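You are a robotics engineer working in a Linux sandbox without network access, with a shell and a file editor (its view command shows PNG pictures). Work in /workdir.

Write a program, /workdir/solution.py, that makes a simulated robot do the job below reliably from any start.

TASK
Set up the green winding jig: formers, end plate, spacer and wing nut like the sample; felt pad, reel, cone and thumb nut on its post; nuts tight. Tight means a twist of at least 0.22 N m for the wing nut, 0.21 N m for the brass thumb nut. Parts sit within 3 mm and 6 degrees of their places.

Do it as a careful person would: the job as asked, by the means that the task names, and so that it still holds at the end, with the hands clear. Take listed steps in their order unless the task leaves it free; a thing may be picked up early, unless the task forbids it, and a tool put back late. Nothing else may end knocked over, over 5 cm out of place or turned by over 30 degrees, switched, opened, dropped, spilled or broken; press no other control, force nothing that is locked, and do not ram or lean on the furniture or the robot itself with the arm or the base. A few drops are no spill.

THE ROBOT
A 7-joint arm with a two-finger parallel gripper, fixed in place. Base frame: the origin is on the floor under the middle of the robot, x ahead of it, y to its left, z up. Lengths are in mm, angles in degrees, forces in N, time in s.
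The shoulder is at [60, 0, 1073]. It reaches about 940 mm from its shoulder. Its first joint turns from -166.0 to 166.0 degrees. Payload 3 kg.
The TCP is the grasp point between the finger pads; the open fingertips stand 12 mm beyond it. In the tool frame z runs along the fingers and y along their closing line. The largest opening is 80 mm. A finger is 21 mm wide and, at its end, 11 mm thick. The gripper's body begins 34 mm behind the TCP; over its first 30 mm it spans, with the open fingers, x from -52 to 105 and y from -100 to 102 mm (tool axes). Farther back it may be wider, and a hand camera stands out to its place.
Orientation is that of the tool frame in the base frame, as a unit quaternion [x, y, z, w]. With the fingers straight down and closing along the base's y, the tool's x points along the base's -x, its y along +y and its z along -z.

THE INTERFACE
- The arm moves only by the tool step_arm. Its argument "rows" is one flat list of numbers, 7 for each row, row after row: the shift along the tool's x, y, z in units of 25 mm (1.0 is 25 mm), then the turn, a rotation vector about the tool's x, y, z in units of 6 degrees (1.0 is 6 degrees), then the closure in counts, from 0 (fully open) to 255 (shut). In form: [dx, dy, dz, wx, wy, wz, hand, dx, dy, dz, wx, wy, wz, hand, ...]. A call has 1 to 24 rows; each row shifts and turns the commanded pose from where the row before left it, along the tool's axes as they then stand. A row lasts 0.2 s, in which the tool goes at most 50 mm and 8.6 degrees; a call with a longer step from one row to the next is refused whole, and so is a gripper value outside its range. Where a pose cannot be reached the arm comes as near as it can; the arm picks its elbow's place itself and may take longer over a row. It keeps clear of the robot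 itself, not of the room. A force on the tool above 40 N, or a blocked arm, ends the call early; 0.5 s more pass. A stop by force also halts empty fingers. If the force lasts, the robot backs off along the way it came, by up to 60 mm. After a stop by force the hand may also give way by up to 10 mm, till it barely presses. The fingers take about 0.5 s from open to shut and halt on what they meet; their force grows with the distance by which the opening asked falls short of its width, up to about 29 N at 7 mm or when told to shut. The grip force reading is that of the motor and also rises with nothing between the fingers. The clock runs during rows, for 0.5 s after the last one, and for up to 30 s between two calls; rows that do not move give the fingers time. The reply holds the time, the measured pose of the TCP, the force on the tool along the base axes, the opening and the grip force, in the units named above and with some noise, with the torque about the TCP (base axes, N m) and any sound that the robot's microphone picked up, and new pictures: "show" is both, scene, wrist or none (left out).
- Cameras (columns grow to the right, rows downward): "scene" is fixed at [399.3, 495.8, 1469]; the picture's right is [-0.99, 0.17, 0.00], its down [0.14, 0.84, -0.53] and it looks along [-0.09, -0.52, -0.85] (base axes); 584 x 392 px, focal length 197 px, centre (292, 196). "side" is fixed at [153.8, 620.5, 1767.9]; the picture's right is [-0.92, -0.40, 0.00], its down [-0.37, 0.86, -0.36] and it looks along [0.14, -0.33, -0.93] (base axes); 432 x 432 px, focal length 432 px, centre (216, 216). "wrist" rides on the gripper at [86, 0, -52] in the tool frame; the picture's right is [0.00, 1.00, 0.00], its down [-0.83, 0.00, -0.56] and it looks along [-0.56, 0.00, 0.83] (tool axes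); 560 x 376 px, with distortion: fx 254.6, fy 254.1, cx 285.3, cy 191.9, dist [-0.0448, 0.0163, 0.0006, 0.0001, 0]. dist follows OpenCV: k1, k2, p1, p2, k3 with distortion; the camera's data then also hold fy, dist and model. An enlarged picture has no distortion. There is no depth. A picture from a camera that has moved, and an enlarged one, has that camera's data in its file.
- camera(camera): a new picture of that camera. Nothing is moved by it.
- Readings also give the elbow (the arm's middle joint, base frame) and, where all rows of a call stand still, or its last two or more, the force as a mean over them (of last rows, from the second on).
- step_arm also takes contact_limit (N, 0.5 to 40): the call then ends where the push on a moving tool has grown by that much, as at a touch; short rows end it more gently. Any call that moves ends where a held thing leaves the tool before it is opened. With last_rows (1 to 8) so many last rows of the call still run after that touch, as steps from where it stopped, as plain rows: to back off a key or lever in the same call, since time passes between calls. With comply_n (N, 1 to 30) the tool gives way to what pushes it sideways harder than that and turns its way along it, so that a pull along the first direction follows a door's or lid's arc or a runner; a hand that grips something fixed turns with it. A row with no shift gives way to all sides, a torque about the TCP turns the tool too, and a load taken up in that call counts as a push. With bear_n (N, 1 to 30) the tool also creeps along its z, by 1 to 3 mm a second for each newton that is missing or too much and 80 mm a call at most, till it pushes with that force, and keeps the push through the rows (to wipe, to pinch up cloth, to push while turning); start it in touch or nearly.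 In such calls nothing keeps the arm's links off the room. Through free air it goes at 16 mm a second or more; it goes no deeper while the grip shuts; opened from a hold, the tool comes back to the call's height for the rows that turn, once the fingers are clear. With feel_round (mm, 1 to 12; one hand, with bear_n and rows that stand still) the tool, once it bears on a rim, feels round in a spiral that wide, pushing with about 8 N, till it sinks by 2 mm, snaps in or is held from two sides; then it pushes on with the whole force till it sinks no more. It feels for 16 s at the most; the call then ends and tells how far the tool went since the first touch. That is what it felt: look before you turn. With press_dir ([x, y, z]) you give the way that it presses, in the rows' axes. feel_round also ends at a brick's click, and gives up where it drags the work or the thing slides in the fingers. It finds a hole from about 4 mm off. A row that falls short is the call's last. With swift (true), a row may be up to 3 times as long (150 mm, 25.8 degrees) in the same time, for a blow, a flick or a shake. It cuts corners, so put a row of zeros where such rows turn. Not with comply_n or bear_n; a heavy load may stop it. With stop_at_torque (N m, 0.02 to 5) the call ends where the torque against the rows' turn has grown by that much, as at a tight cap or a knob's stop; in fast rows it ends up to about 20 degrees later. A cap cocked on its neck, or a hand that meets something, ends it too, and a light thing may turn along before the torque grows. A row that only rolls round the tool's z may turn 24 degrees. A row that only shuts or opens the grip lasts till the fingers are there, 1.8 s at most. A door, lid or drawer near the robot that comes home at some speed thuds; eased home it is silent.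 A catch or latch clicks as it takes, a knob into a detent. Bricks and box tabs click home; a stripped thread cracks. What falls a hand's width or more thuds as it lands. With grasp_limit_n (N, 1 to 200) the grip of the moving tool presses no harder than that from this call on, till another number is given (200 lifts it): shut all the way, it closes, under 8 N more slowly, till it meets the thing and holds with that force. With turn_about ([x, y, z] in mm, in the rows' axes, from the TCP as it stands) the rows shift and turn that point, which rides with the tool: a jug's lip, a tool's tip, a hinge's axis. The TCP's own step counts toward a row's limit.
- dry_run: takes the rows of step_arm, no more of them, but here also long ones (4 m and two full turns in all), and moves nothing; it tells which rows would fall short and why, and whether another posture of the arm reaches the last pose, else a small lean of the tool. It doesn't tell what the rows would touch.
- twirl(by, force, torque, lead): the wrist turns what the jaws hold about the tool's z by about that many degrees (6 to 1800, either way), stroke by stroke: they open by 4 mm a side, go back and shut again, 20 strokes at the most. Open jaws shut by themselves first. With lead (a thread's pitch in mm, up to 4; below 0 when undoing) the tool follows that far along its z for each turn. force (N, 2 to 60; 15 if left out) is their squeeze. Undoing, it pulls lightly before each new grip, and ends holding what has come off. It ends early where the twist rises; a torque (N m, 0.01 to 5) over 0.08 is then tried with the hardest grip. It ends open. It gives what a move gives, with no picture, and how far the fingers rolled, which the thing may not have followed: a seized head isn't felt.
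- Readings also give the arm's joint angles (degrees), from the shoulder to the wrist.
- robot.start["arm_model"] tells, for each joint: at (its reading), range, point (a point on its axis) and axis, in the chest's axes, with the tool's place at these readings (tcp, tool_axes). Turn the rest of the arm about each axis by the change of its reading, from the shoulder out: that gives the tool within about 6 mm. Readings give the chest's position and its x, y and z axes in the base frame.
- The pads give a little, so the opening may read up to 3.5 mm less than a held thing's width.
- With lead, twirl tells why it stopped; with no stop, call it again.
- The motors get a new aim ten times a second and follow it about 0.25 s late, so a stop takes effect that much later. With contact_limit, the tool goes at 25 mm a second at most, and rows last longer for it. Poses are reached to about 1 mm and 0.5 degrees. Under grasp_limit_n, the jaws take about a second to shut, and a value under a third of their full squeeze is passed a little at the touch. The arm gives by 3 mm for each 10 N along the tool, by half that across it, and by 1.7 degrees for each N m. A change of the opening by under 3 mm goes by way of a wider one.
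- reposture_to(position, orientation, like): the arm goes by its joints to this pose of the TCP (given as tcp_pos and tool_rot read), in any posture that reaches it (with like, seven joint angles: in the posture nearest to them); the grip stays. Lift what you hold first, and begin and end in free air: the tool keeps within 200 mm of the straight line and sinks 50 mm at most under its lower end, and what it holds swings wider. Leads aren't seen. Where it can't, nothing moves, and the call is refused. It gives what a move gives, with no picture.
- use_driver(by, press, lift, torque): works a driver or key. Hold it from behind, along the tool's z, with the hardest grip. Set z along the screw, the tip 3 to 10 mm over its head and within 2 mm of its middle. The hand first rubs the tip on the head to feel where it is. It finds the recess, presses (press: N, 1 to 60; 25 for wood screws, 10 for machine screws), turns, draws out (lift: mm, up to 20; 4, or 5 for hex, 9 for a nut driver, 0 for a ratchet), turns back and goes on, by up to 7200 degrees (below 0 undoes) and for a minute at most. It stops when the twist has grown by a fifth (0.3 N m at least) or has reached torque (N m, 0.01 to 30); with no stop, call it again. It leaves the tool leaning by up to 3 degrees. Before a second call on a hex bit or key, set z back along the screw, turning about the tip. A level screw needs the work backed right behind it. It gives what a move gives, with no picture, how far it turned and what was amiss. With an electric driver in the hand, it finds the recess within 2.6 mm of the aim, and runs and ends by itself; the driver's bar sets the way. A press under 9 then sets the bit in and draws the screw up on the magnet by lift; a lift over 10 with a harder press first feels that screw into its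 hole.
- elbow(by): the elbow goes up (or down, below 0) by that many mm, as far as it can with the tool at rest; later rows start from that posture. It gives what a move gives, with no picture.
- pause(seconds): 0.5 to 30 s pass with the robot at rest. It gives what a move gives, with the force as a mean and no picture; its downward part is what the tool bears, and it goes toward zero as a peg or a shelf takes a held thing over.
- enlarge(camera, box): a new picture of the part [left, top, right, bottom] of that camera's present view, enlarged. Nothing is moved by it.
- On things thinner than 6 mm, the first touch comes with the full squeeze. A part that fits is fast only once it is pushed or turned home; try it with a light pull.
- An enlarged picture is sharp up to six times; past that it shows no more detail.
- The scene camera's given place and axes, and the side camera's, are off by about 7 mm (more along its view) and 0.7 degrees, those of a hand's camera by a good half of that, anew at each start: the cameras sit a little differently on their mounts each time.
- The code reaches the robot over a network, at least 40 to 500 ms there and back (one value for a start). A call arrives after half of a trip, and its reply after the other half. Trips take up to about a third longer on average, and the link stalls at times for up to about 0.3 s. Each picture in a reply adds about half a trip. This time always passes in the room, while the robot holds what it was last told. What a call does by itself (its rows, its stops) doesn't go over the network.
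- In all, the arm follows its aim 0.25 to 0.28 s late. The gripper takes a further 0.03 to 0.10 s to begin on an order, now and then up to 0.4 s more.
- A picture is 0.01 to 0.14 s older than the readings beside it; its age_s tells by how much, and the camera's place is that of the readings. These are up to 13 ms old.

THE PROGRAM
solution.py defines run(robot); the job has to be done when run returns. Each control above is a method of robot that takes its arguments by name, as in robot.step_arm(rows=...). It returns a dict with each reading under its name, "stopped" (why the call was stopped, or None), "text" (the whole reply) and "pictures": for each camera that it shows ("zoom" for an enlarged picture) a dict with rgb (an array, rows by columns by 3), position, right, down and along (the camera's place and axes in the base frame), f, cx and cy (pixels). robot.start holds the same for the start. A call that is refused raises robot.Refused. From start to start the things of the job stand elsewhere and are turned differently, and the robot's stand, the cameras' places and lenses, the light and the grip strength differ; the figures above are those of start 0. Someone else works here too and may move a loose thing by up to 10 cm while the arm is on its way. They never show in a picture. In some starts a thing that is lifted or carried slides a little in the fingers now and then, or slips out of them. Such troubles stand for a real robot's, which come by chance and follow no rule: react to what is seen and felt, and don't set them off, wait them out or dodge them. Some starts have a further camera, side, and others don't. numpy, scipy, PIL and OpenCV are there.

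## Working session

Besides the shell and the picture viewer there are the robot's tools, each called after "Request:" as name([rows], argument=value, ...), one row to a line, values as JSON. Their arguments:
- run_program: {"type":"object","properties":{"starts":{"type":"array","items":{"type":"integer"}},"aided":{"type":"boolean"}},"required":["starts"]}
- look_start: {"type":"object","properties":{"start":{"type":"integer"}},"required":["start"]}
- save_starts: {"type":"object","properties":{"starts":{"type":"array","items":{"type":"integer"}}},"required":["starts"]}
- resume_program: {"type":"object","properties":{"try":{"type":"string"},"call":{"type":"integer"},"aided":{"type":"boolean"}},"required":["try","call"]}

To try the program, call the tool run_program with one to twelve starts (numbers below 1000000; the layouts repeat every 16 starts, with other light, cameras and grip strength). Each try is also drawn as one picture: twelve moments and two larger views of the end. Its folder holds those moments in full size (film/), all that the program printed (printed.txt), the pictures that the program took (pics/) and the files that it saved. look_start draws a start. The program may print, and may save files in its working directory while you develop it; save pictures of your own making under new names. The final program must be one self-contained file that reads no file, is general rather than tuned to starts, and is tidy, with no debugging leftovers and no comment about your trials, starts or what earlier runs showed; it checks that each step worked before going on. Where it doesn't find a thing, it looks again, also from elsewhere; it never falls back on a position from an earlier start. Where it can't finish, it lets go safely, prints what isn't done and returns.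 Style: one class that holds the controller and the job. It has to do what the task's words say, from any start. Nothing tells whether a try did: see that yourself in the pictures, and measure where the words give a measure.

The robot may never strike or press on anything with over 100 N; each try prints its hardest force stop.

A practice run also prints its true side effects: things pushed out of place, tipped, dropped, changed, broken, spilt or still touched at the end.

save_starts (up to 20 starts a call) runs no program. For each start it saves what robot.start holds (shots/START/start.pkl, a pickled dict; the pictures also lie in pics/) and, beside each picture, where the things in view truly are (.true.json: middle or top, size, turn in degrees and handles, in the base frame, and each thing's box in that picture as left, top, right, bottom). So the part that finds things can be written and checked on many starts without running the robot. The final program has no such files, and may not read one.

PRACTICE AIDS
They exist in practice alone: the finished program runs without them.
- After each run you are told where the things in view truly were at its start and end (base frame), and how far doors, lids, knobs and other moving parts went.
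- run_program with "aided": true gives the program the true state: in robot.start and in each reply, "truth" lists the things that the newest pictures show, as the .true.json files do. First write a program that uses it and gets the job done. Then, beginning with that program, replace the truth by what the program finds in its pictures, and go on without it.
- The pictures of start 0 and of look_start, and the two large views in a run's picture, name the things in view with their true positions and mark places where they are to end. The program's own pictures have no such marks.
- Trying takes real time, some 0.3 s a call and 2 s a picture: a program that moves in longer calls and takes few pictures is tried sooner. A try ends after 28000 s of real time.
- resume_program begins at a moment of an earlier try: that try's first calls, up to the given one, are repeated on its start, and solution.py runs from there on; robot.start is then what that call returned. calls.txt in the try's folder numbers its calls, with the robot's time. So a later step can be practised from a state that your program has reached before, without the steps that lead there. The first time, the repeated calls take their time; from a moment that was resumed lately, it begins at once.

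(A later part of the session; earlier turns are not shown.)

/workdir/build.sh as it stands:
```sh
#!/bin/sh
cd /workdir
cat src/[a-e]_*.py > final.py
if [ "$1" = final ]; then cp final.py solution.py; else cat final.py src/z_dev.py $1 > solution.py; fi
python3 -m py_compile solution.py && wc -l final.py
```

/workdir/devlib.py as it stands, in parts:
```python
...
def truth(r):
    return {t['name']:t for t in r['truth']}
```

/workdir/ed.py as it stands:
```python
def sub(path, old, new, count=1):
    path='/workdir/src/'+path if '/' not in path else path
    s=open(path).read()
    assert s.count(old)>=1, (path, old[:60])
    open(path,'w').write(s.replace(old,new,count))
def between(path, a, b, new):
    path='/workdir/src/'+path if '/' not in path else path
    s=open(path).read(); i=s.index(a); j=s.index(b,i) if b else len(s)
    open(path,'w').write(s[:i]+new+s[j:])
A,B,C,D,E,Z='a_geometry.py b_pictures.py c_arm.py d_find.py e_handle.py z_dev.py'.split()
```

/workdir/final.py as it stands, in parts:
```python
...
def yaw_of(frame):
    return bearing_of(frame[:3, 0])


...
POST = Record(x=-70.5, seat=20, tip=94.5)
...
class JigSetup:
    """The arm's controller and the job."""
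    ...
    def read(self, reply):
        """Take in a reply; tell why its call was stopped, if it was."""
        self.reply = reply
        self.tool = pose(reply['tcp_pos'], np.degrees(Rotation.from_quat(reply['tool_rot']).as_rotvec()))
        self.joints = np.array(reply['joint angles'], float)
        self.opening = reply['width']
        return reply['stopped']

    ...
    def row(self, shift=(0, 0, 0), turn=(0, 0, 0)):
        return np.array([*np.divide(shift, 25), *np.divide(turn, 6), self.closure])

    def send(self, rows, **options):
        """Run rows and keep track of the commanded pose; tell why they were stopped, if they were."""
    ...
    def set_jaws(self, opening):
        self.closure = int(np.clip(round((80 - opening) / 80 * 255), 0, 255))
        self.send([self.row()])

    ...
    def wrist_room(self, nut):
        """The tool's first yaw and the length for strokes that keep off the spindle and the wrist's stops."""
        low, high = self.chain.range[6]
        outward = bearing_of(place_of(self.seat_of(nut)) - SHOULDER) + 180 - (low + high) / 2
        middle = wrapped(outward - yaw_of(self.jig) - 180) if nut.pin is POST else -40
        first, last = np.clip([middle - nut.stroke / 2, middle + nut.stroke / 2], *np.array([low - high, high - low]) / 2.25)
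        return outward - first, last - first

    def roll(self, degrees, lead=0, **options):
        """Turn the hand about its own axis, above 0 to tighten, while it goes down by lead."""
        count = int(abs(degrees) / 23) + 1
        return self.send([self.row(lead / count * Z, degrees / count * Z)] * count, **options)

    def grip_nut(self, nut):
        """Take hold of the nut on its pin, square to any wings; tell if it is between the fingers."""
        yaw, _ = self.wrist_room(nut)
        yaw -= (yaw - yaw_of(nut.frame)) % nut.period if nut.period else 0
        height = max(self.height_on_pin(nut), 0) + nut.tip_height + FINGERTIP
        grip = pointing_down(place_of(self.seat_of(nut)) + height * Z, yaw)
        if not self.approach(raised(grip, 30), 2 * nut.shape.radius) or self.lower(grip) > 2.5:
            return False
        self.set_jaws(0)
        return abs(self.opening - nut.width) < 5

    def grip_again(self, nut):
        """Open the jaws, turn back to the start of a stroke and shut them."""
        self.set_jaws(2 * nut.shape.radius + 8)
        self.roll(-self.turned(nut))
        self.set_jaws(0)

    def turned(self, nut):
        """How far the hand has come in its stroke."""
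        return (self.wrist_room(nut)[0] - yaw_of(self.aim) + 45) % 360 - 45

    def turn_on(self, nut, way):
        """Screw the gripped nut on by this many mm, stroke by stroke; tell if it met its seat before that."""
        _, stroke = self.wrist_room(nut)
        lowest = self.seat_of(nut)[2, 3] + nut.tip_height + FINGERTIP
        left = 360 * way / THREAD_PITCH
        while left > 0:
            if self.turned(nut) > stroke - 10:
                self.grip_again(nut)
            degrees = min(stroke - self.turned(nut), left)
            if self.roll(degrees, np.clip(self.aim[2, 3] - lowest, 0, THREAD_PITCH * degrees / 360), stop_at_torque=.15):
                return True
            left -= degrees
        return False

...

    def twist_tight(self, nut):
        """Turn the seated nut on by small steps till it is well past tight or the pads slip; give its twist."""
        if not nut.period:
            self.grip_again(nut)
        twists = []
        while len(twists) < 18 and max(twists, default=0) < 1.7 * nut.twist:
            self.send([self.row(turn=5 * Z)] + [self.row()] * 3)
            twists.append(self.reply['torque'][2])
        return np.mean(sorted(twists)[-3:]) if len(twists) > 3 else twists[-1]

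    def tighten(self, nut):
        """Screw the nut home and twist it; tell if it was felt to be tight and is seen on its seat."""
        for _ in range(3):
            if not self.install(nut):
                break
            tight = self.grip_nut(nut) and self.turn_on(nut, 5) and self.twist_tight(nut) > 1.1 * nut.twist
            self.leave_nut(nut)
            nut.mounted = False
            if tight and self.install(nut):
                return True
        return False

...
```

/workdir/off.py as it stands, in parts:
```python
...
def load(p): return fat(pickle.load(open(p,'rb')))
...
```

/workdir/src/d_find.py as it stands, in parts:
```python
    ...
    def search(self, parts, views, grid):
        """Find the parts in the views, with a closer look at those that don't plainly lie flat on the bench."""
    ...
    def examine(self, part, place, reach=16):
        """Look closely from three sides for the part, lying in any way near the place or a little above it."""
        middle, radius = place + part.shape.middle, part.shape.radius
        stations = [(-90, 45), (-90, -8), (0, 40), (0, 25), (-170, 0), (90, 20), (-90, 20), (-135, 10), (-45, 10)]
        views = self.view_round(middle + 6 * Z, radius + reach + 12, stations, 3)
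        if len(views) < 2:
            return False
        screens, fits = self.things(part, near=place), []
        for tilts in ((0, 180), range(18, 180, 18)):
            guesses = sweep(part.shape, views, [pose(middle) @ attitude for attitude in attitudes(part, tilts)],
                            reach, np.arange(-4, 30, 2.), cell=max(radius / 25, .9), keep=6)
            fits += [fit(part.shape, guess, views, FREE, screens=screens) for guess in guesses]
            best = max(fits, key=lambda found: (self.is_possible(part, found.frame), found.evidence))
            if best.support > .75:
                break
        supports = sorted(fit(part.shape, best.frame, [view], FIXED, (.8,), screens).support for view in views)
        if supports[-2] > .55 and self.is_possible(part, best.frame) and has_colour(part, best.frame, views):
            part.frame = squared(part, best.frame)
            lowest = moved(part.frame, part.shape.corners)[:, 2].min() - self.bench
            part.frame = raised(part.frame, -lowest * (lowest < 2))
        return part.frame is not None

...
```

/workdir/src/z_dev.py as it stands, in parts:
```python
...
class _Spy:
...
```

```bash
cd /workdir && cat > tw.py <<'EOF'
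import re,sys
for d in sys.argv[1:]:
    L=open(d+'/log.txt').read().split('\n'); on=False
    for l in L:
        if '> twist_tight' in l: on=True; tw=[]; name=l.split('twist_tight')[1].strip(); ws=[]
        elif '< twist_tight' in l: on=False; print(d[-8:],name[:5],'grip',g,'res',l.split()[2],' '.join(tw))
        elif on and ' step 4 ' in l: m=re.search(r'Tz (\S+) w (\S+) (\S+)',l); tw.append('%d'%round(100*float(m[1]))); g=m[3]
EOF
python3 tw.py runs/025_start*/ 2>/dev/null || python3 tw.py runs/025_start*; cat > tmp/err.py <<'EOF'
import re,sys,numpy as np,collections
E=collections.defaultdict(list)
for d in sys.argv[1:]:
    prev=''
    for l in open(d+'/log.txt'):
        if l.strip().startswith('err'):
            v=[float(x) for x in re.findall(r'-?[\d.]+',l)]
            k='repo' if 'repo' in prev else 'lower' if 'contact' in prev else 'torque' if 'at_torque' in prev else 'bear' if 'bear' in prev else 'step'
            E[k].append(v)
        prev=l
for k,v in E.items():
    v=np.array(v); print(k,len(v),'rms',np.sqrt((v**2).mean(0)).round(2),'max',np.abs(v).max(0))
EOF
python3 tmp/err.py runs/025_start*; grep -h STOPTEXT runs/025_start*/log.txt | sed 's/^ *//; s/[0-9.]\+/N/g' | sort | uniq -c | sort -rn | cut -c1-400 | head; for d in runs/025_start*; do tail -n1 $d/log.txt; done
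```

```text
_start0/ wing  grip 29.3 res 0.35 6 13 7 10 14 13 13 18 15 19 12 34 23 19 30 26 42
_start0/ thumb grip 29.5 res 0.30 16 10 -7 9 24 28 18 18 7 5 0 37
start10/ wing  grip 39.8 res 0.33 8 13 11 13 14 19 11 16 24 18 16 15 22 27 15 28 31 41
start10/ thumb grip 40.5 res 0.28 7 -11 14 16 23 27 35 21 6 -3 12 21 23 18 10 -6 -4 19
start14/ wing  grip 23.8 res 0.37 9 4 10 17 13 12 17 26 22 20 27 21 32 24 35 44
start14/ thumb grip 23.5 res 0.18 1 19 11 16 13 8 -3 -7 12 15 15 14 0 -7 6 20 13 9
start14/ thumb grip 24.0 res 0.17 3 -1 -4 14 11 7 3 -6 1 19 14 10 7 -5 -7 15 17 5
start14/ thumb grip 23.7 res 0.20 6 2 -21 26 10 13 5 -3 -3 18 12 7 3 3 -6 16 12 6
start15/ wing  grip 41.1 res 0.39 6 5 11 13 18 21 24 15 15 25 26 22 25 31 34 30 37 45
start15/ thumb grip 41.2 res 0.30 9 15 24 28 29 22 31 13 1 -18 26 29 24 23 10 -2 11 28
_start2/ wing  grip 40.7 res 0.29 -5 -2 6 8 8 9 9 7 17 15 14 12 15 18 28 25 24 33
_start2/ thumb grip 41.5 res 0.29 16 6 14 17 26 28 26 15 8 -5 12 32 23 16 10 -3 1 27
_start4/ wing  grip 23.7 res 0.34 7 7 15 4 10 14 16 15 21 19 24 21 28 27 29 30 32 39
_start4/ thumb grip 23.5 res 0.19 13 9 17 16 9 6 -4 -7 12 7 7 3 4 -9 15 23 12 10
_start4/ thumb grip 23.5 res 0.21 -6 -1 11 27 14 9 -4 -12 12 14 10 10 -4 -13 5 17 20 15
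_start4/ thumb grip 23.7 res 0.22 5 9 13 20 8 3 -1 4 12 16 15 -2 -1 3 18 28 11 6
_start9/ wing  grip 24.8 res 0.34 5 11 5 11 14 14 16 25 19 20 27 22 22 35 22 22 39
_start9/ thumb grip 24.9 res 0.22 20 15 2 -1 -4 11 16 17 20 1 -7 17 24 16 21 8 -3 11
_start9/ thumb grip 24.0 res 0.23 22 26 14 4 3 10 21 13 10 6 4 7 18 22 21 20 9 -4
step 2090 rms [0.79 0.78 0.88 0.15 0.14 0.26] max [4.3 4.6 4.9 1.  0.7 1. ]
repo 480 rms [0.37 0.43 0.36 0.15 0.14 0.14] max [1.7 1.6 1.1 0.4 0.4 0.4]
lower 174 rms [0.55 0.55 0.66 0.12 0.12 0.13] max [2.  1.6 2.  0.3 0.4 0.3]
bear 15 rms [1.25 0.97 0.   0.13 0.25 0.39] max [2.5 2.  0.  0.2 0.6 0.6]
torque 191 rms [1.09 0.85 0.96 0.16 0.16 0.3 ] max [2.6 2.6 2.3 0.3 0.5 0.6]
     79 STOPTEXT stopped in row N: the force on the tool changed by as much as was asked; the commanded pose now lies on the row's line, as far along as the tool got
     61 STOPTEXT stopped in row N: it sank and bears again, or is held from two sides; the commanded pose is now the measured one
     19 STOPTEXT stopped in row N: the torque grew by the amount asked; the commanded pose is now the measured one
      3 STOPTEXT stopped in row N: the held thing left the tool; the commanded pose is now the measured one
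 END real 1186 cpu 49
 END real 942 cpu 68
 END real 1109 cpu 59
 END real 1176 cpu 95
 END real 1337 cpu 157
 END real 1205 cpu 61
 END real 1213 cpu 73
```

```bash
cd /workdir && cat > sm.py <<'EOF'
# compact story of a run
import re,sys
for d in sys.argv[1:]:
    out=[]; last=0; cur=''
    for l in open(d+'/log.txt'):
        w=l.split()
        if not w: continue
        if w[0]=='>' and w[1] in('install','tighten'): out.append('\n ' *0+('|' if w[1]=='install' else '||T ')+''.join(x[:5] for x in w[2:]))
        if w[0]=='>' and w[1]=='clear_the_way': out.append('|clear')
        if w[0]=='>' and w[1]=='pick_up': cur=''.join(x[:5] for x in w[2:])
        if w[0]=='<' and w[1] in('pick_up','put_on_pin','find','examine','slide_on','measure_hold','grip_nut','tighten'):
            if w[1]=='examine': out.append('x' if w[2]=='True' else 'X')
            elif w[1]=='pick_up': out.append(('p' if w[2]=='True' else 'PICKFAIL')+('(%s)'%cur if '|clear' in out and not any(o[0]=='|' for o in out[out.index('|clear')+1:]) else ''))
            elif w[1]=='find' or w[2]!='True': out.append(w[1]+('' if w[2]=='True' else '-FAIL'))
        if w[0]=='<' and w[1] in('set_down','survey','run_down'): out.append(w[1])
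        if w[0]=='STOPTEXT':
            if 'left the tool' in l: out.append('DROP')
            elif 'passed its limit' in l or 'blocked' in l: out.append('FORCE')
        if w[0][0]=='#' and 'feel_round' in l: out.append('f')
        if 'REFUSED' in l: out.append('REFUSED')
        if w[0]=='END': out.append(' '.join(w))
    print(d.split('_')[-1],' '.join(out))
EOF
python3 sm.py runs/025_start*
```

```text
start0 survey x x |clear p(thumbnut) x set_down p(cone) x set_down |largeforme p f |largeforme p f |smallforme p f x find |smallforme p f |endplate p f |space p |wingnut p put_on_pin-FAIL DROP x set_down p f run_down |feltpad PICKFAIL p f |reel p f |cone p f f slide_on-FAIL f slide_on-FAIL f slide_on-FAIL put_on_pin-FAIL x set_down p f slide_on-FAIL f slide_on-FAIL f |thumbnut p f run_down ||T wingnut |wingnut |wingnut ||T thumbnut |thumbnut |thumbnut END real 1186 cpu 49
start10 survey x x x |clear p(cone) x set_down |largeforme p f |largeforme p f x find |smallforme p |smallforme p f |endplate p |space p f |wingnut p f run_down |feltpad p f |reel p |cone p f |thumbnut p f run_down ||T wingnut |wingnut |wingnut ||T thumbnut |thumbnut |thumbnut END real 942 cpu 68
start14 survey x |clear p(thumbnut) x set_down p(cone) x set_down |largeforme p f x find |largeforme p f |smallforme p f |smallforme p |endplate PICKFAIL p f |space p f |wingnut p f run_down |feltpad p f |reel p x set_down p |cone p f |thumbnut p run_down ||T wingnut |wingnut |wingnut ||T thumbnut |thumbnut |thumbnut |thumbnut tighten-FAIL END real 1109 cpu 59
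start15 survey X X x X x x |clear p(cone) x set_down PICKFAIL(thumbnut) p(thumbnut) x set_down PICKFAIL(space) find |largeforme p f |largeforme p f |smallforme p |smallforme p f |endplate p f |space p f |wingnut p x set_down p run_down |feltpad p x set_down p f |reel p |cone p |thumbnut p f x find run_down ||T wingnut |wingnut |wingnut ||T thumbnut |thumbnut |thumbnut END real 1176 cpu 95
start2 survey x x |clear p(cone) x set_down PICKFAIL(thumbnut) PICKFAIL(thumbnut) p(thumbnut) x set_down |largeforme p |largeforme p f |smallforme p f |smallforme p |endplate PICKFAIL PICKFAIL p x set_down PICKFAIL find p f f slide_on-FAIL |space p f |wingnut p f run_down |feltpad p x set_down p f |reel p x set_down p |cone p |thumbnut p DROP put_on_pin-FAIL find p f run_down ||T wingnut |wingnut |wingnut ||T thumbnut |thumbnut |thumbnut END real 1337 cpu 157
start4 survey x |clear PICKFAIL(thumbnut) p(thumbnut) x set_down p(cone) x set_down |largeforme p x find |largeforme p f x find |smallforme p f |smallforme p |endplate PICKFAIL p f |space p f |wingnut p f run_down |feltpad p f |reel p |cone p f |thumbnut p DROP put_on_pin-FAIL find p f run_down ||T wingnut |wingnut |wingnut ||T thumbnut |thumbnut |thumbnut |thumbnut tighten-FAIL END real 1205 cpu 61
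start9 survey x x |clear p(thumbnut) x set_down p(space) x set_down p(endplate) x set_down p(endplate) x set_down |largeforme p f x find |largeforme p f x find |smallforme p |smallforme p f |endplate p |space p f |wingnut p x set_down p f run_down |feltpad p x set_down p f |reel p |cone p |thumbnut p f run_down ||T wingnut |wingnut |wingnut ||T thumbnut |thumbnut |thumbnut |thumbnut END real 1213 cpu 73
```

```bash
cd /workdir && ls runs/025_start14/state_thumb*; n=$(grep -n '> install thumb nut' runs/025_start14/log.txt | head -1 | cut -d: -f1); sed -n "$n,+175p" runs/025_start14/log.txt | grep '^ *#\|err' | sed 's/^ *//; s/ F \[.*//; s/ t[0-9]* </ </; s/stop_at_torque/sat/' | paste -sd' ' | sed 's/ #/\n#/g' | cut -c1-130 | head -60
```

```text
runs/025_start14/state_thumb_nut_326.pkl
runs/025_start14/state_thumb_nut_451.pkl
runs/025_start14/state_thumb_nut_486.pkl
runs/025_start14/state_thumb_nut_517.pkl
#327 step 4  <482.9 -422.8 1004.7 y-170.4 t0.8> err [0.3, -0.2, -0.6] [-0.0, -0.0, 0.0]
#328 repo 0  <423.5 -562.0 1005.4 y32.5 t0.4> err [0.3, -0.1, 0.1] [0.2, -0.3, 0.0]
#329 step 1  <423.5 -562.0 1005.3 y32.5 t0.4> err [0.3, -0.1, -0.0] [0.2, -0.3, 0.0]
#330 step 5  <423.6 -562.7 823.4 y32.5 t0.3> err [0.4, -0.8, -0.4] [-0.2, -0.2, 0.0]
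#332 step 1  <424.9 -561.4 823.0 y32.5 t0.1> err [0.8, 0.4, -0.8] [-0.1, -0.0, 0.0]
#333 step 10 {'contact_limit': 4} <424.0 -561.3 778.0 y32.5 t0.1> err [-0.1, 0.5, 0.2] [-0.1, -0.0, 0.0]
#334 step 1  <424.0 -561.3 777.8 y32.5 t0.1> err [-0.1, 0.5, -0.0] [-0.1, -0.0, 0.0]
#335 step 24  <459.5 -474.4 890.9 y-165.7 t0.2>
#336 step 13  <480.5 -423.5 908.1 y-69.5 t0.2> err [-0.5, -0.5, 0.3] [-0.2, -0.0, -0.4]
#338 step 3  <482.5 -421.9 879.8 y-69.0 t1.9> err [0.7, 0.1, 0.2] [-0.0, 0.1, 0.1]
#339 step 2 {'contact_limit': 4} <482.0 -422.7 870.4 y-69.2 t1.9> err [0.2, -0.7, 0.3] [-0.0, 0.1, -0.2]
#340 step 6 {'bear_n': 3} <482.8 -423.4 869.2 y158.4 t1.7> err [1.0, -1.4, 0.0] [-0.1, -0.3, -0.5]
#341 step 1  <482.8 -423.3 869.1 y158.5 t1.9> err [1.0, -1.3, -0.1] [0.1, -0.2, -0.5]
#342 step 4  <482.8 -421.5 913.9 y158.9 t1.9> err [1.0, 0.5, -1.3] [0.1, -0.2, -0.1]
#344 step 3  <481.0 -421.5 1004.3 y158.9 t1.7> err [-0.8, 0.5, -1.0] [-0.1, -0.3, -0.1]
#345 repo 0  <481.1 -423.4 1004.9 y-69.0 t0.2> err [0.1, -0.4, -0.4] [0.1, 0.2, 0.1]
#346 step 1  <481.0 -423.4 1004.8 y-69.0 t0.2> err [-0.0, -0.4, -0.5] [0.1, 0.2, 0.1]
#347 step 3  <480.4 -423.2 897.7 y-69.0 t0.2> err [-0.6, -0.2, 0.1] [0.1, 0.2, 0.1]
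#348 step 7 {'contact_limit': 4} <480.5 -422.3 867.0 y-69.0 t0.2> err [-0.5, 0.7, -0.6] [0.1, 0.2, 0.1]
#349 step 1  <481.9 -421.8 867.2 y-69.0 t0.2> err [0.9, 1.2, -0.4] [0.2, 0.0, 0.1]
#350 step 6 {'sat': 0.15} <481.3 -422.5 866.7 y158.6 t0.1> err [0.3, 0.5, -0.4] [0.0, 0.1, -0.4]
#351 step 1  <481.1 -422.7 866.7 y158.9 t0.2> err [0.1, 0.3, -0.4] [-0.1, 0.1, -0.0]
#352 step 6  <481.5 -422.9 866.9 y-68.7 t0.3> err [0.5, 0.1, -0.2] [0.2, 0.1, 0.4]
#353 step 1  <482.3 -422.9 867.0 y-68.8 t0.1> err [1.3, 0.1, -0.1] [0.1, -0.1, 0.2]
#354 step 6 {'sat': 0.15} <482.1 -422.8 866.6 y158.6 t0.2> err [1.1, 0.2, -0.1] [-0.0, -0.2, -0.4]
#355 step 1  <482.1 -422.8 866.5 y158.5 t0.2> err [1.1, 0.2, -0.2] [-0.0, -0.2, -0.4]
#356 step 6  <481.0 -422.7 866.6 y-68.5 t0.3> err [-0.0, 0.3, -0.1] [-0.1, 0.2, 0.6]
#357 step 1  <482.0 -422.4 866.7 y-68.7 t0.3> err [1.0, 0.6, 0.0] [-0.1, 0.2, 0.4]
#358 step 6 {'sat': 0.15} <482.6 -423.1 866.5 y158.6 t0.3> err [1.6, -0.1, 0.3] [0.1, -0.2, -0.4]
#359 step 1  <482.5 -423.1 866.4 y158.4 t0.3> err [1.5, -0.1, 0.2] [0.1, -0.2, -0.5]
#360 step 6  <481.2 -423.6 865.5 y-68.6 t0.1> err [0.2, -0.6, -0.7] [0.1, -0.1, 0.5]
#361 step 1  <482.1 -423.2 865.4 y-69.2 t0.2> err [1.1, -0.2, -0.8] [0.2, -0.1, -0.2]
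#362 step 6 {'sat': 0.15} <480.8 -422.4 865.1 y158.7 t0.4> err [-0.2, 0.6, -0.6] [0.2, 0.3, -0.3]
#363 step 1  <480.7 -423.6 866.1 y159.2 t0.3> err [-0.3, -0.6, 0.4] [0.1, 0.3, 0.2]
#364 step 6  <481.4 -421.8 865.5 y-68.6 t0.2> err [0.4, 1.2, -0.2] [-0.2, 0.1, 0.5]
#365 step 1  <481.7 -422.0 865.3 y-68.8 t0.2> err [0.7, 1.0, -0.4] [-0.0, 0.2, 0.2]
#366 step 6 {'sat': 0.15} <482.7 -423.1 865.0 y158.9 t0.4> err [1.7, -0.1, -0.3] [-0.2, -0.3, -0.0]
#367 step 1  <482.7 -423.1 864.9 y158.8 t0.4> err [1.7, -0.1, -0.4] [-0.2, -0.3, -0.2]
#368 step 6  <481.3 -422.8 864.4 y-68.5 t0.2> err [0.3, 0.2, -0.9] [-0.2, -0.0, 0.6]
#369 step 1  <481.9 -422.7 864.5 y-69.1 t0.2> err [0.9, 0.3, -0.8] [-0.2, -0.0, -0.0]
#370 step 6 {'sat': 0.15} <482.3 -423.1 864.1 y158.9 t0.1> err [1.3, -0.1, -0.7] [-0.0, -0.1, -0.0]
#371 step 1  <482.3 -423.0 864.0 y158.8 t0.1> err [1.3, 0.0, -0.8] [-0.0, -0.1, -0.2]
#372 step 6  <481.4 -423.2 864.7 y-68.9 t0.2> err [0.4, -0.2, -0.1] [-0.2, 0.1, 0.1]
#373 step 1  <482.2 -423.2 864.0 y-68.8 t0.2> err [1.2, -0.2, -0.8] [-0.2, 0.1, 0.2]
#374 step 6 {'sat': 0.15} <481.8 -423.0 863.6 y158.8 t0.2> err [0.8, 0.0, -0.8] [-0.0, -0.2, -0.2]
#375 step 1  <481.0 -422.8 863.3 y159.0 t0.2> err [-0.0, 0.2, -1.1] [0.1, -0.1, 0.1]
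#376 step 6  <480.9 -423.0 863.1 y-69.1 t0.3> err [-0.1, 0.0, -1.3] [-0.1, 0.2, -0.0]
#377 step 1  <481.8 -422.1 863.3 y-69.2 t0.1> err [0.8, 0.9, -1.1] [-0.1, 0.1, -0.2]
#378 step 6 {'sat': 0.15} <481.6 -422.6 862.9 y159.0 t0.3> err [0.6, 0.4, -1.0] [0.1, -0.2, 0.1]
#379 step 1  <480.7 -422.8 862.9 y159.0 t0.3> err [-0.3, 0.2, -1.0] [0.1, -0.2, 0.1]
#380 step 6  <480.8 -423.7 863.0 y-68.7 t0.0> err [-0.2, -0.7, -0.9] [-0.0, -0.0, 0.4]
#381 step 1  <482.4 -423.3 863.4 y-69.1 t0.2> err [1.4, -0.3, -0.5] [-0.1, -0.2, -0.0]
#382 step 6 {'sat': 0.15} <480.9 -422.5 862.8 y158.6 t0.2> err [-0.1, 0.5, -0.6] [0.1, 0.1, -0.4]
#383 step 1  <481.9 -422.4 862.7 y159.3 t0.3> err [0.9, 0.6, -0.7] [0.2, 0.2, 0.3]
#384 step 6  <481.6 -422.6 861.9 y-68.7 t0.2> err [0.6, 0.4, -1.5] [-0.2, 0.1, 0.4]
#385 step 1  <482.0 -422.5 862.0 y-68.9 t0.2> err [1.0, 0.5, -1.4] [-0.2, 0.1, 0.1]
#386 step 6 {'sat': 0.15} <482.4 -423.2 861.7 y158.9 t0.1> err [1.4, -0.2, -1.3] [0.1, -0.0, -0.0]
#387 step 1  <482.4 -423.2 861.7 y158.8 t0.1> err [1.4, -0.2, -1.3] [0.1, -0.0, -0.2]
#388 step 6  <480.6 -423.2 861.6 y-68.7 t0.2> err [-0.4, -0.2, -1.4] [-0.2, -0.0, 0.4]
#389 step 1  <481.9 -422.4 861.7 y-68.9 t0.2> err [0.9, 0.6, -1.3] [-0.2, -0.0, 0.1]
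```

```bash
cd /workdir && cat > tmp/x1.py <<'EOF'

def resumed(robot, path):
    job = JigSetup.__new__(JigSetup); vars(job).update(_pickle.load(open(path, 'rb')))
    job.robot = _Spy(robot); job.read(robot.start); return job
def nut_truth(job, name='brass thumb nut'):
    t = job.robot.truth.get(name); return (t.get('turn'), t.get('middle')) if t else None
def run(robot):
    job = resumed(robot, '/workdir/runs/025_start14/state_thumb_nut_451.pkl'); nut = job.parts[-1]
    job.grip_nut(nut); job.robot.camera(camera='wrist'); print(job.robot.truth.get('brass thumb nut'))
    def show(tag): 
        print(tag, 'yaw %.1f' % yaw_of(job.tool), 'Tz', job.reply['torque'][2], 'w', job.opening, job.reply['finger_force'], nut_truth(job), (job.reply['stopped'] or '')[:18])
    show('grip')
    for k in range(12):
        if job.turned(nut) > 100: job.grip_again(nut); show('regrip')
        s = job.roll(60, .2, stop_at_torque=.1); show('roll')
        if s: break
    job.grip_again(nut); show('regrip')
    for k in range(30):
        job.send([job.row(turn=3 * Z)]); show('slow')
    job.grip_again(nut); show('regrip')
    for k in range(3):
        job.roll(120); show('fast'); job.grip_again(nut); show('regrip')
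    job.set_jaws(45); show('open')
EOF
./build.sh tmp/x1.py
```

```text
1338 final.py
```

Request:
resume_program(try="025_start14", call=451, aided=true)

```text
start 14: the program ran to its end; ended at 815 s after 68 calls; force stops 0; side effects: none; picture: runs/026_start14/film.png
truly, at the start (base frame, mm): largest former middle [239.0, -636.0, 767.0], turned -134.0 degrees; large former middle [418.0, -483.0, 767.0], turned 103.0 degrees; small former middle [154.0, -716.0, 767.0], turned -89.0 degrees; smallest former middle [355.0, -575.0, 767.0], turned -132.0 degrees; end plate middle [626.0, -440.0, 765.0], turned 68.0 degrees; aluminium spacer middle [268.0, -553.0, 768.0], turned -53.0 degrees; red felt pad middle [530.0, -518.0, 764.0], turned 5.0 degrees; copper reel middle [299.0, -762.0, 782.0], turned -134.0 degrees; black cone middle [468.0, -328.0, 768.0], turned -38.0 degrees; wing nut middle [459.0, -596.0, 768.0], turned 88.0 degrees; brass thumb nut middle [650.0, -437.0, 777.0], turned -128.0 degrees
truly, at the end (base frame, mm): largest former middle [567.0, -338.0, 819.0], turned -135.0 degrees; large former middle [567.0, -338.0, 834.0], turned 45.0 degrees; small former middle [567.0, -338.0, 849.0], turned 44.0 degrees; smallest former middle [567.0, -338.0, 864.0], turned -136.0 degrees; end plate middle [567.0, -338.0, 877.0], turned 46.0 degrees; aluminium spacer middle [568.0, -338.0, 890.0], turned -18.0 degrees; red felt pad middle [482.0, -423.0, 784.0], turned -33.0 degrees; copper reel middle [482.0, -424.0, 810.0], turned 59.0 degrees; black cone middle [482.0, -423.0, 834.0], turned 141.0 degrees; wing nut middle [567.0, -338.0, 906.0], turned -100.0 degrees; brass thumb nut middle [482.0, -423.0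, 849.0], turned 51.0 degrees; cone holder middle [643.0, -262.0, 768.0], turned -45.0 degrees; parts tray middle [778.0, -495.0, 772.0], turned 45.0 degrees; plastic tub middle [665.0, -679.0, 803.0], turned 45.0 degrees; sample former set middle [746.0, -230.0, 823.0], turned -135.0 degrees
0.0], 'size': [30.0, 30.0, 14.0], 'yaw': 29.0, 'tilt': 0, 'foot_top_z': [843.0, 857.0]}
grip yaw -74.1 Tz 0.0 w 27.9 24.0 (None, None) 
roll yaw -134.1 Tz -0.03 w 27.9 24.2 (None, None) 
roll yaw 165.9 Tz 0.01 w 28.0 24.7 (None, None) 
regrip yaw -74.3 Tz 0.03 w 28.3 23.6 (None, None) 
roll yaw -134.0 Tz 0.0 w 28.3 24.0 (None, None) 
roll yaw 166.0 Tz 0.02 w 28.3 23.9 (None, None) 
regrip yaw -74.2 Tz -0.03 w 28.2 24.1 (None, None) 
roll yaw -134.4 Tz 0.04 w 28.2 25.0 (None, None) 
roll yaw -156.0 Tz 0.07 w 28.1 24.0 (None, None) stopped in row 3: 
regrip yaw -74.0 Tz 0.01 w 28.6 24.1 (None, None) 
slow yaw -76.8 Tz 0.16 w 28.6 24.3 (None, None) 
slow yaw -80.0 Tz 0.15 w 28.6 23.8 (None, None) 
slow yaw -83.0 Tz 0.18 w 28.8 23.9 (None, None) 
slow yaw -85.7 Tz 0.18 w 28.9 24.2 (None, None) 
slow yaw -88.7 Tz 0.18 w 28.9 24.0 (None, None) 
slow yaw -91.8 Tz 0.13 w 28.9 23.9 (None, None) 
slow yaw -95.2 Tz 0.09 w 28.8 23.9 (None, None) 
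slow yaw -98.2 Tz 0.05 w 28.6 24.1 (None, None) 
slow yaw -101.3 Tz -0.03 w 28.4 24.2 (None, None) 
slow yaw -104.0 Tz 0.15 w 28.4 23.9 (None, None) 
slow yaw -106.8 Tz 0.23 w 28.4 24.0 (None, None) 
slow yaw -109.7 Tz 0.27 w 28.4 24.0 (None, None) 
slow yaw -112.4 Tz 0.35 w 28.4 24.2 (None, None) 
slow yaw -115.7 Tz 0.2 w 28.6 24.2 (None, None) 
slow yaw -118.9 Tz 0.19 w 28.6 24.2 (None, None) 
slow yaw -121.8 Tz 0.21 w 28.8 24.3 (None, None) 
slow yaw -125.0 Tz 0.1 w 28.8 24.8 (None, None) 
slow yaw -128.0 Tz 0.13 w 28.8 23.9 (None, None) 
slow yaw -131.3 Tz 0.01 w 28.7 24.4 (None, None) 
slow yaw -133.9 Tz 0.04 w 28.0 23.6 (None, None) 
slow yaw -137.2 Tz -0.03 w 28.2 24.3 (None, None) 
slow yaw -140.0 Tz 0.15 w 28.2 23.6 (None, None) 
slow yaw -142.9 Tz 0.25 w 28.2 23.7 (None, None) 
slow yaw -145.7 Tz 0.34 w 28.3 24.3 (None, None) 
slow yaw -148.7 Tz 0.22 w 28.8 23.9 (None, None) 
slow yaw -151.9 Tz 0.14 w 28.6 23.8 (None, None) 
slow yaw -154.8 Tz 0.11 w 28.7 23.8 (None, None) 
slow yaw -158.2 Tz 0.12 w 28.7 24.5 (None, None) 
slow yaw -161.0 Tz 0.11 w 28.6 24.1 (None, None) 
slow yaw -164.1 Tz 0.04 w 28.4 23.9 (None, None) 
regrip yaw -74.1 Tz -0.06 w 28.5 24.3 (None, None) 
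fast yaw 165.6 Tz -0.08 w 28.6 23.9 (None, None) 
regrip yaw -74.2 Tz 0.0 w 28.8 23.9 (None, None) 
fast yaw 165.7 Tz 0.04 w 28.4 24.1 (None, None) 
regrip yaw -74.1 Tz 0.05 w 28.8 23.5 (None, None) 
fast yaw 165.8 Tz -0.04 w 28.9 24.2 (None, None) 
regrip yaw -74.2 Tz -0.08 w 28.6 23.5 (None, None) 
open yaw -74.2 Tz 0.01 w 44.6 0.0 (None, None)
```

```bash
cd /workdir && sed -i "s/return (t.get('turn'), t.get('middle')) if t else None/return t.get('yaw') if t else None/" tmp/x1.py && python3 - <<'EOF'
s=open('/workdir/tmp/x1.py').read()
i=s.index("    def show(tag)")
s=s[:i]+'''    out = []
    def show(tag):
        out.append('%s y%.0f T%d w%.1f n%s%s' % (tag, yaw_of(job.tool), 100 * job.reply['torque'][2], job.opening, nut_truth(job), '*' if job.reply['stopped'] else ''))
    show('grip')
    for k in range(12):
        if job.turned(nut) > 100: job.grip_again(nut); show('\\nregrip')
        s = job.roll(30, .1, stop_at_torque=.1); show('r')
        if s: break
    job.grip_again(nut); show('\\nregrip')
    for k in range(42):
        job.send([job.row(turn=2.5 * Z)]); show('')
    job.grip_again(nut); show('\\nregrip')
    for k in range(3):
        job.roll(120); show('fast'); job.grip_again(nut); show('regrip')
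    for k in range(2):
        job.roll(60, ); show('\\nfast')
    job.grip_again(nut); show('regrip')
    job.send([job.row(turn=5 * Z)] * 24); show('5deg'); job.grip_again(nut); show('regrip')
    job.send([job.row(turn=1.5 * Z)] * 48); show('1.5deg'); job.grip_again(nut); show('regrip')
    job.set_jaws(45); show('open')
    print(' | '.join(out))
'''
open('/workdir/tmp/x1.py','w').write(s)
EOF
./build.sh tmp/x1.py
```

```text
1338 final.py
```

Request:
resume_program(try="025_start14", call=451, aided=true)

```text
start 14: the program ran to its end; ended at 858 s after 99 calls; force stops 0; side effects: none; picture: runs/027_start14/film.png
truly, at the start (base frame, mm): largest former middle [239.0, -636.0, 767.0], turned -134.0 degrees; large former middle [418.0, -483.0, 767.0], turned 103.0 degrees; small former middle [154.0, -716.0, 767.0], turned -89.0 degrees; smallest former middle [355.0, -575.0, 767.0], turned -132.0 degrees; end plate middle [626.0, -440.0, 765.0], turned 68.0 degrees; aluminium spacer middle [268.0, -553.0, 768.0], turned -53.0 degrees; red felt pad middle [530.0, -518.0, 764.0], turned 5.0 degrees; copper reel middle [299.0, -762.0, 782.0], turned -134.0 degrees; black cone middle [468.0, -328.0, 768.0], turned -38.0 degrees; wing nut middle [459.0, -596.0, 768.0], turned 88.0 degrees; brass thumb nut middle [650.0, -437.0, 777.0], turned -128.0 degrees
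truly, at the end (base frame, mm): largest former middle [567.0, -338.0, 819.0], turned -135.0 degrees; large former middle [567.0, -338.0, 834.0], turned 45.0 degrees; small former middle [567.0, -338.0, 849.0], turned 44.0 degrees; smallest former middle [567.0, -338.0, 864.0], turned -136.0 degrees; end plate middle [567.0, -338.0, 877.0], turned 46.0 degrees; aluminium spacer middle [568.0, -338.0, 890.0], turned -18.0 degrees; copper reel middle [482.0, -424.0, 810.0], turned 59.0 degrees; black cone middle [482.0, -423.0, 834.0], turned 141.0 degrees; wing nut middle [567.0, -338.0, 906.0], turned -100.0 degrees; brass thumb nut middle [482.0, -423.0, 849.0], turned 49.0 degrees; cone holder middle [643.0, -262.0, 768.0], turned -45.0 degrees; parts tray middle [778.0, -495.0, 772.0], turned 45.0 degrees; plastic tub middle [665.0, -679.0, 803.0], turned 45.0 degrees; sample former set middle [746.0, -230.0, 823.0], turned -135.0 degrees
{'name': 'brass thumb nut', 'centre': [482.0, -423.0, 850.0], 'size': [30.0, 30.0, 14.0], 'yaw': 29.0, 'tilt': 0, 'foot_top_z': [843.0, 857.0]}
grip y-74 T5 w28.1 n29.0 | r y-104 T-5 w28.1 n-1.0 | r y-134 T1 w28.1 n-31.0 | r y-164 T-1 w28.1 n-61.0 | r y166 T-1 w28.1 n-91.0 | 
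regrip y-74 T3 w28.1 n-90.0 | r y-104 T-3 w28.1 n-120.0 | r y-134 T-1 w28.1 n-150.0 | r y-164 T-6 w28.1 n180.0 | r y166 T0 w28.1 n150.0 | 
regrip y-74 T-1 w28.2 n150.0 | r y-104 T-1 w28.2 n120.0 | r y-134 T1 w28.2 n90.0 | r y-155 T4 w28.2 n70.0* | 
regrip y-74 T2 w28.5 n70.0 |  y-76 T16 w28.5 n68.0 |  y-79 T17 w28.5 n66.0 |  y-81 T19 w28.5 n64.0 |  y-84 T13 w28.6 n64.0 |  y-86 T9 w28.6 n64.0 |  y-89 T12 w28.6 n64.0 |  y-91 T9 w28.5 n64.0 |  y-94 T5 w28.1 n64.0 |  y-97 T1 w28.6 n64.0 |  y-99 T6 w28.4 n64.0 |  y-101 T12 w28.4 n63.0 |  y-103 T21 w28.0 n62.0 |  y-106 T26 w28.0 n60.0 |  y-109 T25 w28.0 n58.0 |  y-111 T27 w28.0 n57.0 |  y-114 T31 w28.0 n55.0 |  y-116 T21 w28.3 n55.0 |  y-119 T19 w28.5 n55.0 |  y-121 T14 w28.7 n55.0 |  y-124 T13 w28.7 n54.0 |  y-126 T12 w28.7 n54.0 |  y-129 T7 w28.7 n54.0 |  y-131 T5 w28.6 n54.0 |  y-134 T3 w28.6 n54.0 |  y-137 T-7 w28.1 n54.0 |  y-139 T15 w28.0 n54.0 |  y-141 T24 w28.0 n54.0 |  y-144 T23 w28.0 n54.0 |  y-146 T26 w28.4 n54.0 |  y-149 T18 w28.5 n54.0 |  y-151 T20 w28.6 n54.0 |  y-154 T19 w28.7 n54.0 |  y-156 T5 w28.7 n54.0 |  y-159 T13 w28.7 n53.0 |  y-161 T7 w28.6 n53.0 |  y-164 T5 w28.4 n53.0 |  y-166 T2 w28.3 n53.0 |  y-169 T5 w28.2 n53.0 |  y-171 T17 w28.2 n53.0 |  y-174 T31 w28.2 n53.0 |  y-176 T30 w28.3 n53.0 |  y-179 T23 w28.4 n53.0 | 
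regrip y-74 T-8 w28.7 n53.0 | fast y166 T4 w28.6 n51.0 | regrip y-74 T3 w28.7 n51.0 | fast y166 T-4 w28.8 n50.0 | regrip y-74 T1 w28.5 n50.0 | fast y166 T0 w28.6 n50.0 | regrip y-74 T-4 w28.4 n50.0 | 
fast y-134 T4 w28.5 n50.0 | 
fast y166 T9 w28.5 n50.0 | regrip y-74 T-1 w28.7 n50.0 | 5deg y166 T2 w28.8 n50.0 | regrip y-74 T-3 w28.8 n50.0 | 1.5deg y-146 T21 w28.1 n49.0 | regrip y-74 T6 w28.6 n49.0 | open y-74 T-4 w44.5 n49.0
```

```bash
cd /workdir && python3 - <<'EOF'
from ed import *
between(E,"    def roll(self","    def grip_nut",'''    def roll(self, degrees, lead=0, pace=23, **options):
        """Turn the hand about its own axis, above 0 to tighten, while it goes down by lead; tell if a twist ended it."""
        count = int(abs(degrees) / pace) + 1
        return 'torque' in str(self.send([self.row(lead / count * Z, degrees / count * Z)] * count, **options))

''')
between(E,"    def grip_again(self","    def turned",'''    def grip_again(self, nut):
        """Open the jaws, turn back toward the start of a stroke as far as any wings allow, and shut them."""
        turned = self.turned(nut)
        self.set_jaws(2 * nut.shape.radius + 8)
        self.roll(-nut.period * ((turned + 20) // nut.period) if nut.period else -turned)
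        self.set_jaws(0)

''')
between(E,"    def twist_tight(self","    def tighten",'''    def twist_tight(self, nut):
        """Turn the seated nut slowly to well past tight; where the pads slip before that, feel if it is tight."""
        for share in (1.7, 1.7, 1.2):
            self.grip_again(nut)
            if self.roll(100, pace=2.2, stop_at_torque=share * nut.twist):
                return True
        return False

''')
sub(E,"self.twist_tight(nut) > 1.1 * nut.twist","self.twist_tight(nut)")
sub(E,"if nut.pin is POST else -40","if nut.pin is POST else -25")
s=open('/workdir/tmp/x1.py').read()
i=s.index("    show('grip')")
s=s[:i]+'''    job.turn_on(nut, 5); show('seat')
    for T in (.36, .36, .25, .25, .28, .28, .31, .31, .34):
        job.grip_again(nut); job.roll(100, pace=2.2, stop_at_torque=T); show('\\n%s' % T)
    job.set_jaws(45); show('open')
    print(' | '.join(out)); print(job.reply.keys(), job.reply['text'])
'''
open('/workdir/tmp/x1.py','w').write(s)
EOF
./build.sh tmp/x1.py
```

```text
1337 final.py
```

Request:
resume_program(try="025_start14", call=451, aided=true)

```text
start 14: the program ran to its end; ended at 862 s after 58 calls; force stops 0; side effects: none; picture: runs/028_start14/film.png
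truly, at the start (base frame, mm): largest former middle [239.0, -636.0, 767.0], turned -134.0 degrees; large former middle [418.0, -483.0, 767.0], turned 103.0 degrees; small former middle [154.0, -716.0, 767.0], turned -89.0 degrees; smallest former middle [355.0, -575.0, 767.0], turned -132.0 degrees; end plate middle [626.0, -440.0, 765.0], turned 68.0 degrees; aluminium spacer middle [268.0, -553.0, 768.0], turned -53.0 degrees; red felt pad middle [530.0, -518.0, 764.0], turned 5.0 degrees; copper reel middle [299.0, -762.0, 782.0], turned -134.0 degrees; black cone middle [468.0, -328.0, 768.0], turned -38.0 degrees; wing nut middle [459.0, -596.0, 768.0], turned 88.0 degrees; brass thumb nut middle [650.0, -437.0, 777.0], turned -128.0 degrees
truly, at the end (base frame, mm): largest former middle [567.0, -338.0, 819.0], turned -135.0 degrees; large former middle [567.0, -338.0, 834.0], turned 45.0 degrees; small former middle [567.0, -338.0, 849.0], turned 44.0 degrees; smallest former middle [567.0, -338.0, 864.0], turned -136.0 degrees; end plate middle [567.0, -338.0, 877.0], turned 46.0 degrees; aluminium spacer middle [568.0, -338.0, 890.0], turned -18.0 degrees; copper reel middle [482.0, -424.0, 810.0], turned 59.0 degrees; black cone middle [482.0, -423.0, 834.0], turned 141.0 degrees; wing nut middle [567.0, -338.0, 906.0], turned -98.0 degrees; brass thumb nut middle [482.0, -423.0, 849.0], turned 51.0 degrees; cone holder middle [643.0, -262.0, 768.0], turned -45.0 degrees; parts tray middle [778.0, -495.0, 772.0], turned 45.0 degrees; plastic tub middle [665.0, -679.0, 803.0], turned 45.0 degrees; sample former set middle [746.0, -230.0, 823.0], turned -135.0 degrees
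{'name': 'brass thumb nut', 'centre': [482.0, -423.0, 850.0], 'size': [30.0, 30.0, 14.0], 'yaw': 28.0, 'tilt': 0, 'foot_top_z': [843.0, 857.0]}
seat y-162 T2 w28.0 n62.0* | 
0.36 y171 T11 w29.0 n56.0 | 
0.36 y172 T11 w28.7 n55.0 | 
0.25 y-112 T-9 w27.9 n55.0* | 
0.25 y-114 T2 w28.3 n54.0* | 
0.28 y-114 T-3 w28.1 n54.0* | 
0.28 y-114 T-5 w28.1 n54.0* | 
0.31 y172 T13 w28.5 n52.0 | 
0.31 y-146 T1 w28.3 n51.0* | 
0.34 y-148 T2 w28.3 n51.0* | open y-148 T0 w45.4 n51.0
dict_keys(['stopped', 'text', 'clock', 'tcp_pos', 'tool_rot', 'ft_force', 'mean force', 'torque', 'width', 'finger_force', 'joint angles', 'elbow', "joints allow a turn about the tool's z of", 'chest position', 'chest axes', 'truth', 'pictures']) clock: 862.2
tcp_pos: [482.2, -423.1, 860.6]
tool_rot: [-0.279, 0.96, 0.002, 0.002]
ft_force: [-0.7, 0.8, 0.0]
mean force: [0.15, 0.02, 0.03]
torque: [-0.01, -0.01, 0.0]
width: 45.4
finger_force: 0.0
joint angles: [-40.7, 25.7, -4.4, 117.0, 3.6, 37.5, -80.0]
elbow: [213.4, -141.2, 1322.9]
joints allow a turn about the tool's z of: [230.0, -170.0]
chest position: [0.1, -0.0, 1073.1]
chest axes: [[1.0, 0.0, 0.0], [0.0, 1.0, 0.0], [0.0, 0.0, 1.0]]
```

```bash
cd /workdir && cat > ctx.py <<'EOF'
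# ctx.py dir 'pattern' before after : compact context round matches
import re,sys
d,p,b,a=sys.argv[1],sys.argv[2],int(sys.argv[3]),int(sys.argv[4])
def ok(l): 
    s=l.strip(); return s and not s.startswith(('err','STOPTEXT','> lower','< lower','> plan_grasp','> height_on','> look_again','< look_again','> view_round','= sweep')) and ' repo ' not in s
L=[l for l in open(d+'/log.txt').read().split('\n') if ok(l)]
def sh(l):
    l=l.strip(); l=re.sub(r' cpu .*| q \[.*?\]| t\d+(?= <)| Tz \S+|frame=|hold=<.*?> ','',l)
    return l.replace('stopped in row','STOP').replace('support','s').replace('evidence','e').replace("{'contact_limit': 4}",'cl').replace('the force on the tool changed by as much as was ask','touch')[:int(sys.argv[5]) if len(sys.argv)>5 else 135]
for i,l in enumerate(L):
    if re.search(p,l): print('--',d.split('_')[-1]); print('\n'.join(sh(x) for x in L[max(0,i-b):i+a+1]))
EOF
for s in 0 2 4 14 15; do python3 ctx.py runs/025_start$s '< pick_up False' 9 -1 | grep -v '^= fit.*s=0.[0-3]\|step 1  \|step [3-6]  '; done
```

```text
-- start0
< height_on_pin None
> pick_up felt pad
< plan_grasp {tool=<550.0 364.7 773.7 y149.9 t0.0> span=44.19 opening=58.19 cost=0.79}
#284 step 2  <161.6 602.2 1004.1 y57.4 t0.3> F [0.4, -0.2, -0.7] w 38.6 0.1
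= fit [view69] {<549.5 365.2 760.2 y134.9 t0.0> s=0.82 e=103.79}
#290 step 10 cl <549.9 364.8 787.7 y150.0 t0.3> F [0.0, -0.4, -0.5] w 58.5 0.0 STOP 9: touche
-- start2
< plan_grasp {tool=<768.7 186.3 777.6 y175.3 t0.0> span=29.20 opening=43.20 cost=33.29}
< is_in_the_way True
> pick_up thumb nut
< plan_grasp {tool=<768.2 180.7 780.5 y85.3 t20.0> span=29.20 opening=43.20 cost=21.15}
= fit [view31] {<768.8 186.6 760.1 y-4.7 t0.0> s=0.81 e=77.73}
#80 step 14 cl <769.6 182.4 848.3 y84.7 t19.3> F [0.8, 1.9, 1.5] w 43.8 0.1 STOP 3: touche
-- start2
< is_in_the_way True
> pick_up thumb nut
< plan_grasp {tool=<768.3 180.9 780.5 y-94.7 t20.0> span=29.20 opening=43.20 cost=19.35}
= fit [view32] {<768.7 185.6 760.1 y-4.7 t0.0> s=0.69 e=56.74}
#87 step 14 cl <768.9 183.2 850.2 y-95.2 t18.6> F [0.4, -0.5, -0.6] w 43.8 0.1 STOP 2: touche
-- start2
< height_on_pin None
> pick_up end plate
< plan_grasp {tool=<808.0 101.0 773.6 y132.0 t0.0> span=58.19 opening=72.19 cost=5.52}
= fit [view49] {<807.8 100.1 760.1 y107.2 t0.0> s=0.77 e=141.84}
#175 step 10 cl <807.8 99.4 785.3 y131.3 t0.3> F [2.1, -0.5, 0.0] w 71.5 0.1 STOP 10: touch
-- start2
< height_on_pin None
> pick_up end plate
< plan_grasp {tool=<807.8 100.1 773.6 y-48.8 t0.0> span=58.19 opening=72.19 cost=7.32}
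= fit [view50] {<808.0 100.6 760.1 y107.2 t0.0> s=0.78 e=146.09}
#182 step 10 cl <808.5 100.6 803.0 y-48.9 t0.2> F [-0.2, -0.3, -0.1] w 71.5 0.1 STOP 5: touche
-- start2
= has_colour  True
< examine True
< set_down None
< height_on_pin None
> pick_up end plate
< plan_grasp {tool=<757.3 -157.3 773.6 y107.3 t0.0> span=46.00 opening=60.00 cost=0.00}
-- start4
> is_in_the_way thumb nut
< is_in_the_way True
> pick_up thumb nut
< plan_grasp {tool=<146.7 479.6 782.5 y-25.1 t18.0> span=31.41 opening=45.41 cost=18.53}
= fit [view28] {<156.9 476.9 774.6 y-22.5 t90.0> s=0.69 e=71.15}
#62 step 10 cl <145.8 479.6 799.2 y-25.1 t18.1> F [0.0, 0.3, 0.4] w 45.8 0.1 STOP 8: touche
-- start4
< height_on_pin None
> pick_up end plate
< plan_grasp {tool=<394.5 429.0 773.5 y-136.2 t0.0> span=46.00 opening=60.00 cost=2.08}
= fit [view55] {<395.0 428.6 760.0 y-136.4 t0.0> s=0.86 e=162.47}
#179 step 14 cl <395.2 428.1 789.2 y-136.6 t0.1> F [0.3, -0.7, 0.2] w 60.1 0.1 STOP 12: touch
-- start14
< height_on_pin None
> pick_up end plate
< plan_grasp {tool=<625.0 -440.1 773.8 y158.1 t0.0> span=46.00 opening=60.00 cost=2.08}
= fit [view51] {<624.6 -440.0 760.3 y157.9 t0.0> s=0.75 e=125.86}
#167 step 10 cl <626.0 -440.6 790.8 y157.7 t0.3> F [0.0, -1.1, 0.6] w 60.1 0.0 STOP 9: touche
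-- start15
> is_in_the_way thumb nut
< is_in_the_way True
> pick_up thumb nut
< plan_grasp {tool=<679.7 236.3 780.3 y-81.7 t14.6> span=29.93 opening=43.93 cost=17.31}
= fit [view48] {<680.2 224.8 766.8 y89.6 t45.9> s=0.78 e=66.68}
#112 step 12 cl <681.4 237.9 837.2 y-81.6 t14.5> F [-0.1, 1.3, -0.2] w 44.4 0.1 STOP 2: touche
-- start15
> is_in_the_way spacer
< plan_grasp {tool=<725.8 152.4 774.8 y-1.2 t0.0> span=22.00 opening=36.00 cost=2.52}
< plan_grasp {tool=<725.8 152.4 777.7 y-1.2 t20.0> span=22.00 opening=36.00 cost=9.32}
< is_in_the_way True
> pick_up spacer
< plan_grasp {tool=<725.8 152.4 774.8 y-1.2 t0.0> span=22.00 opening=36.00 cost=2.52}
```

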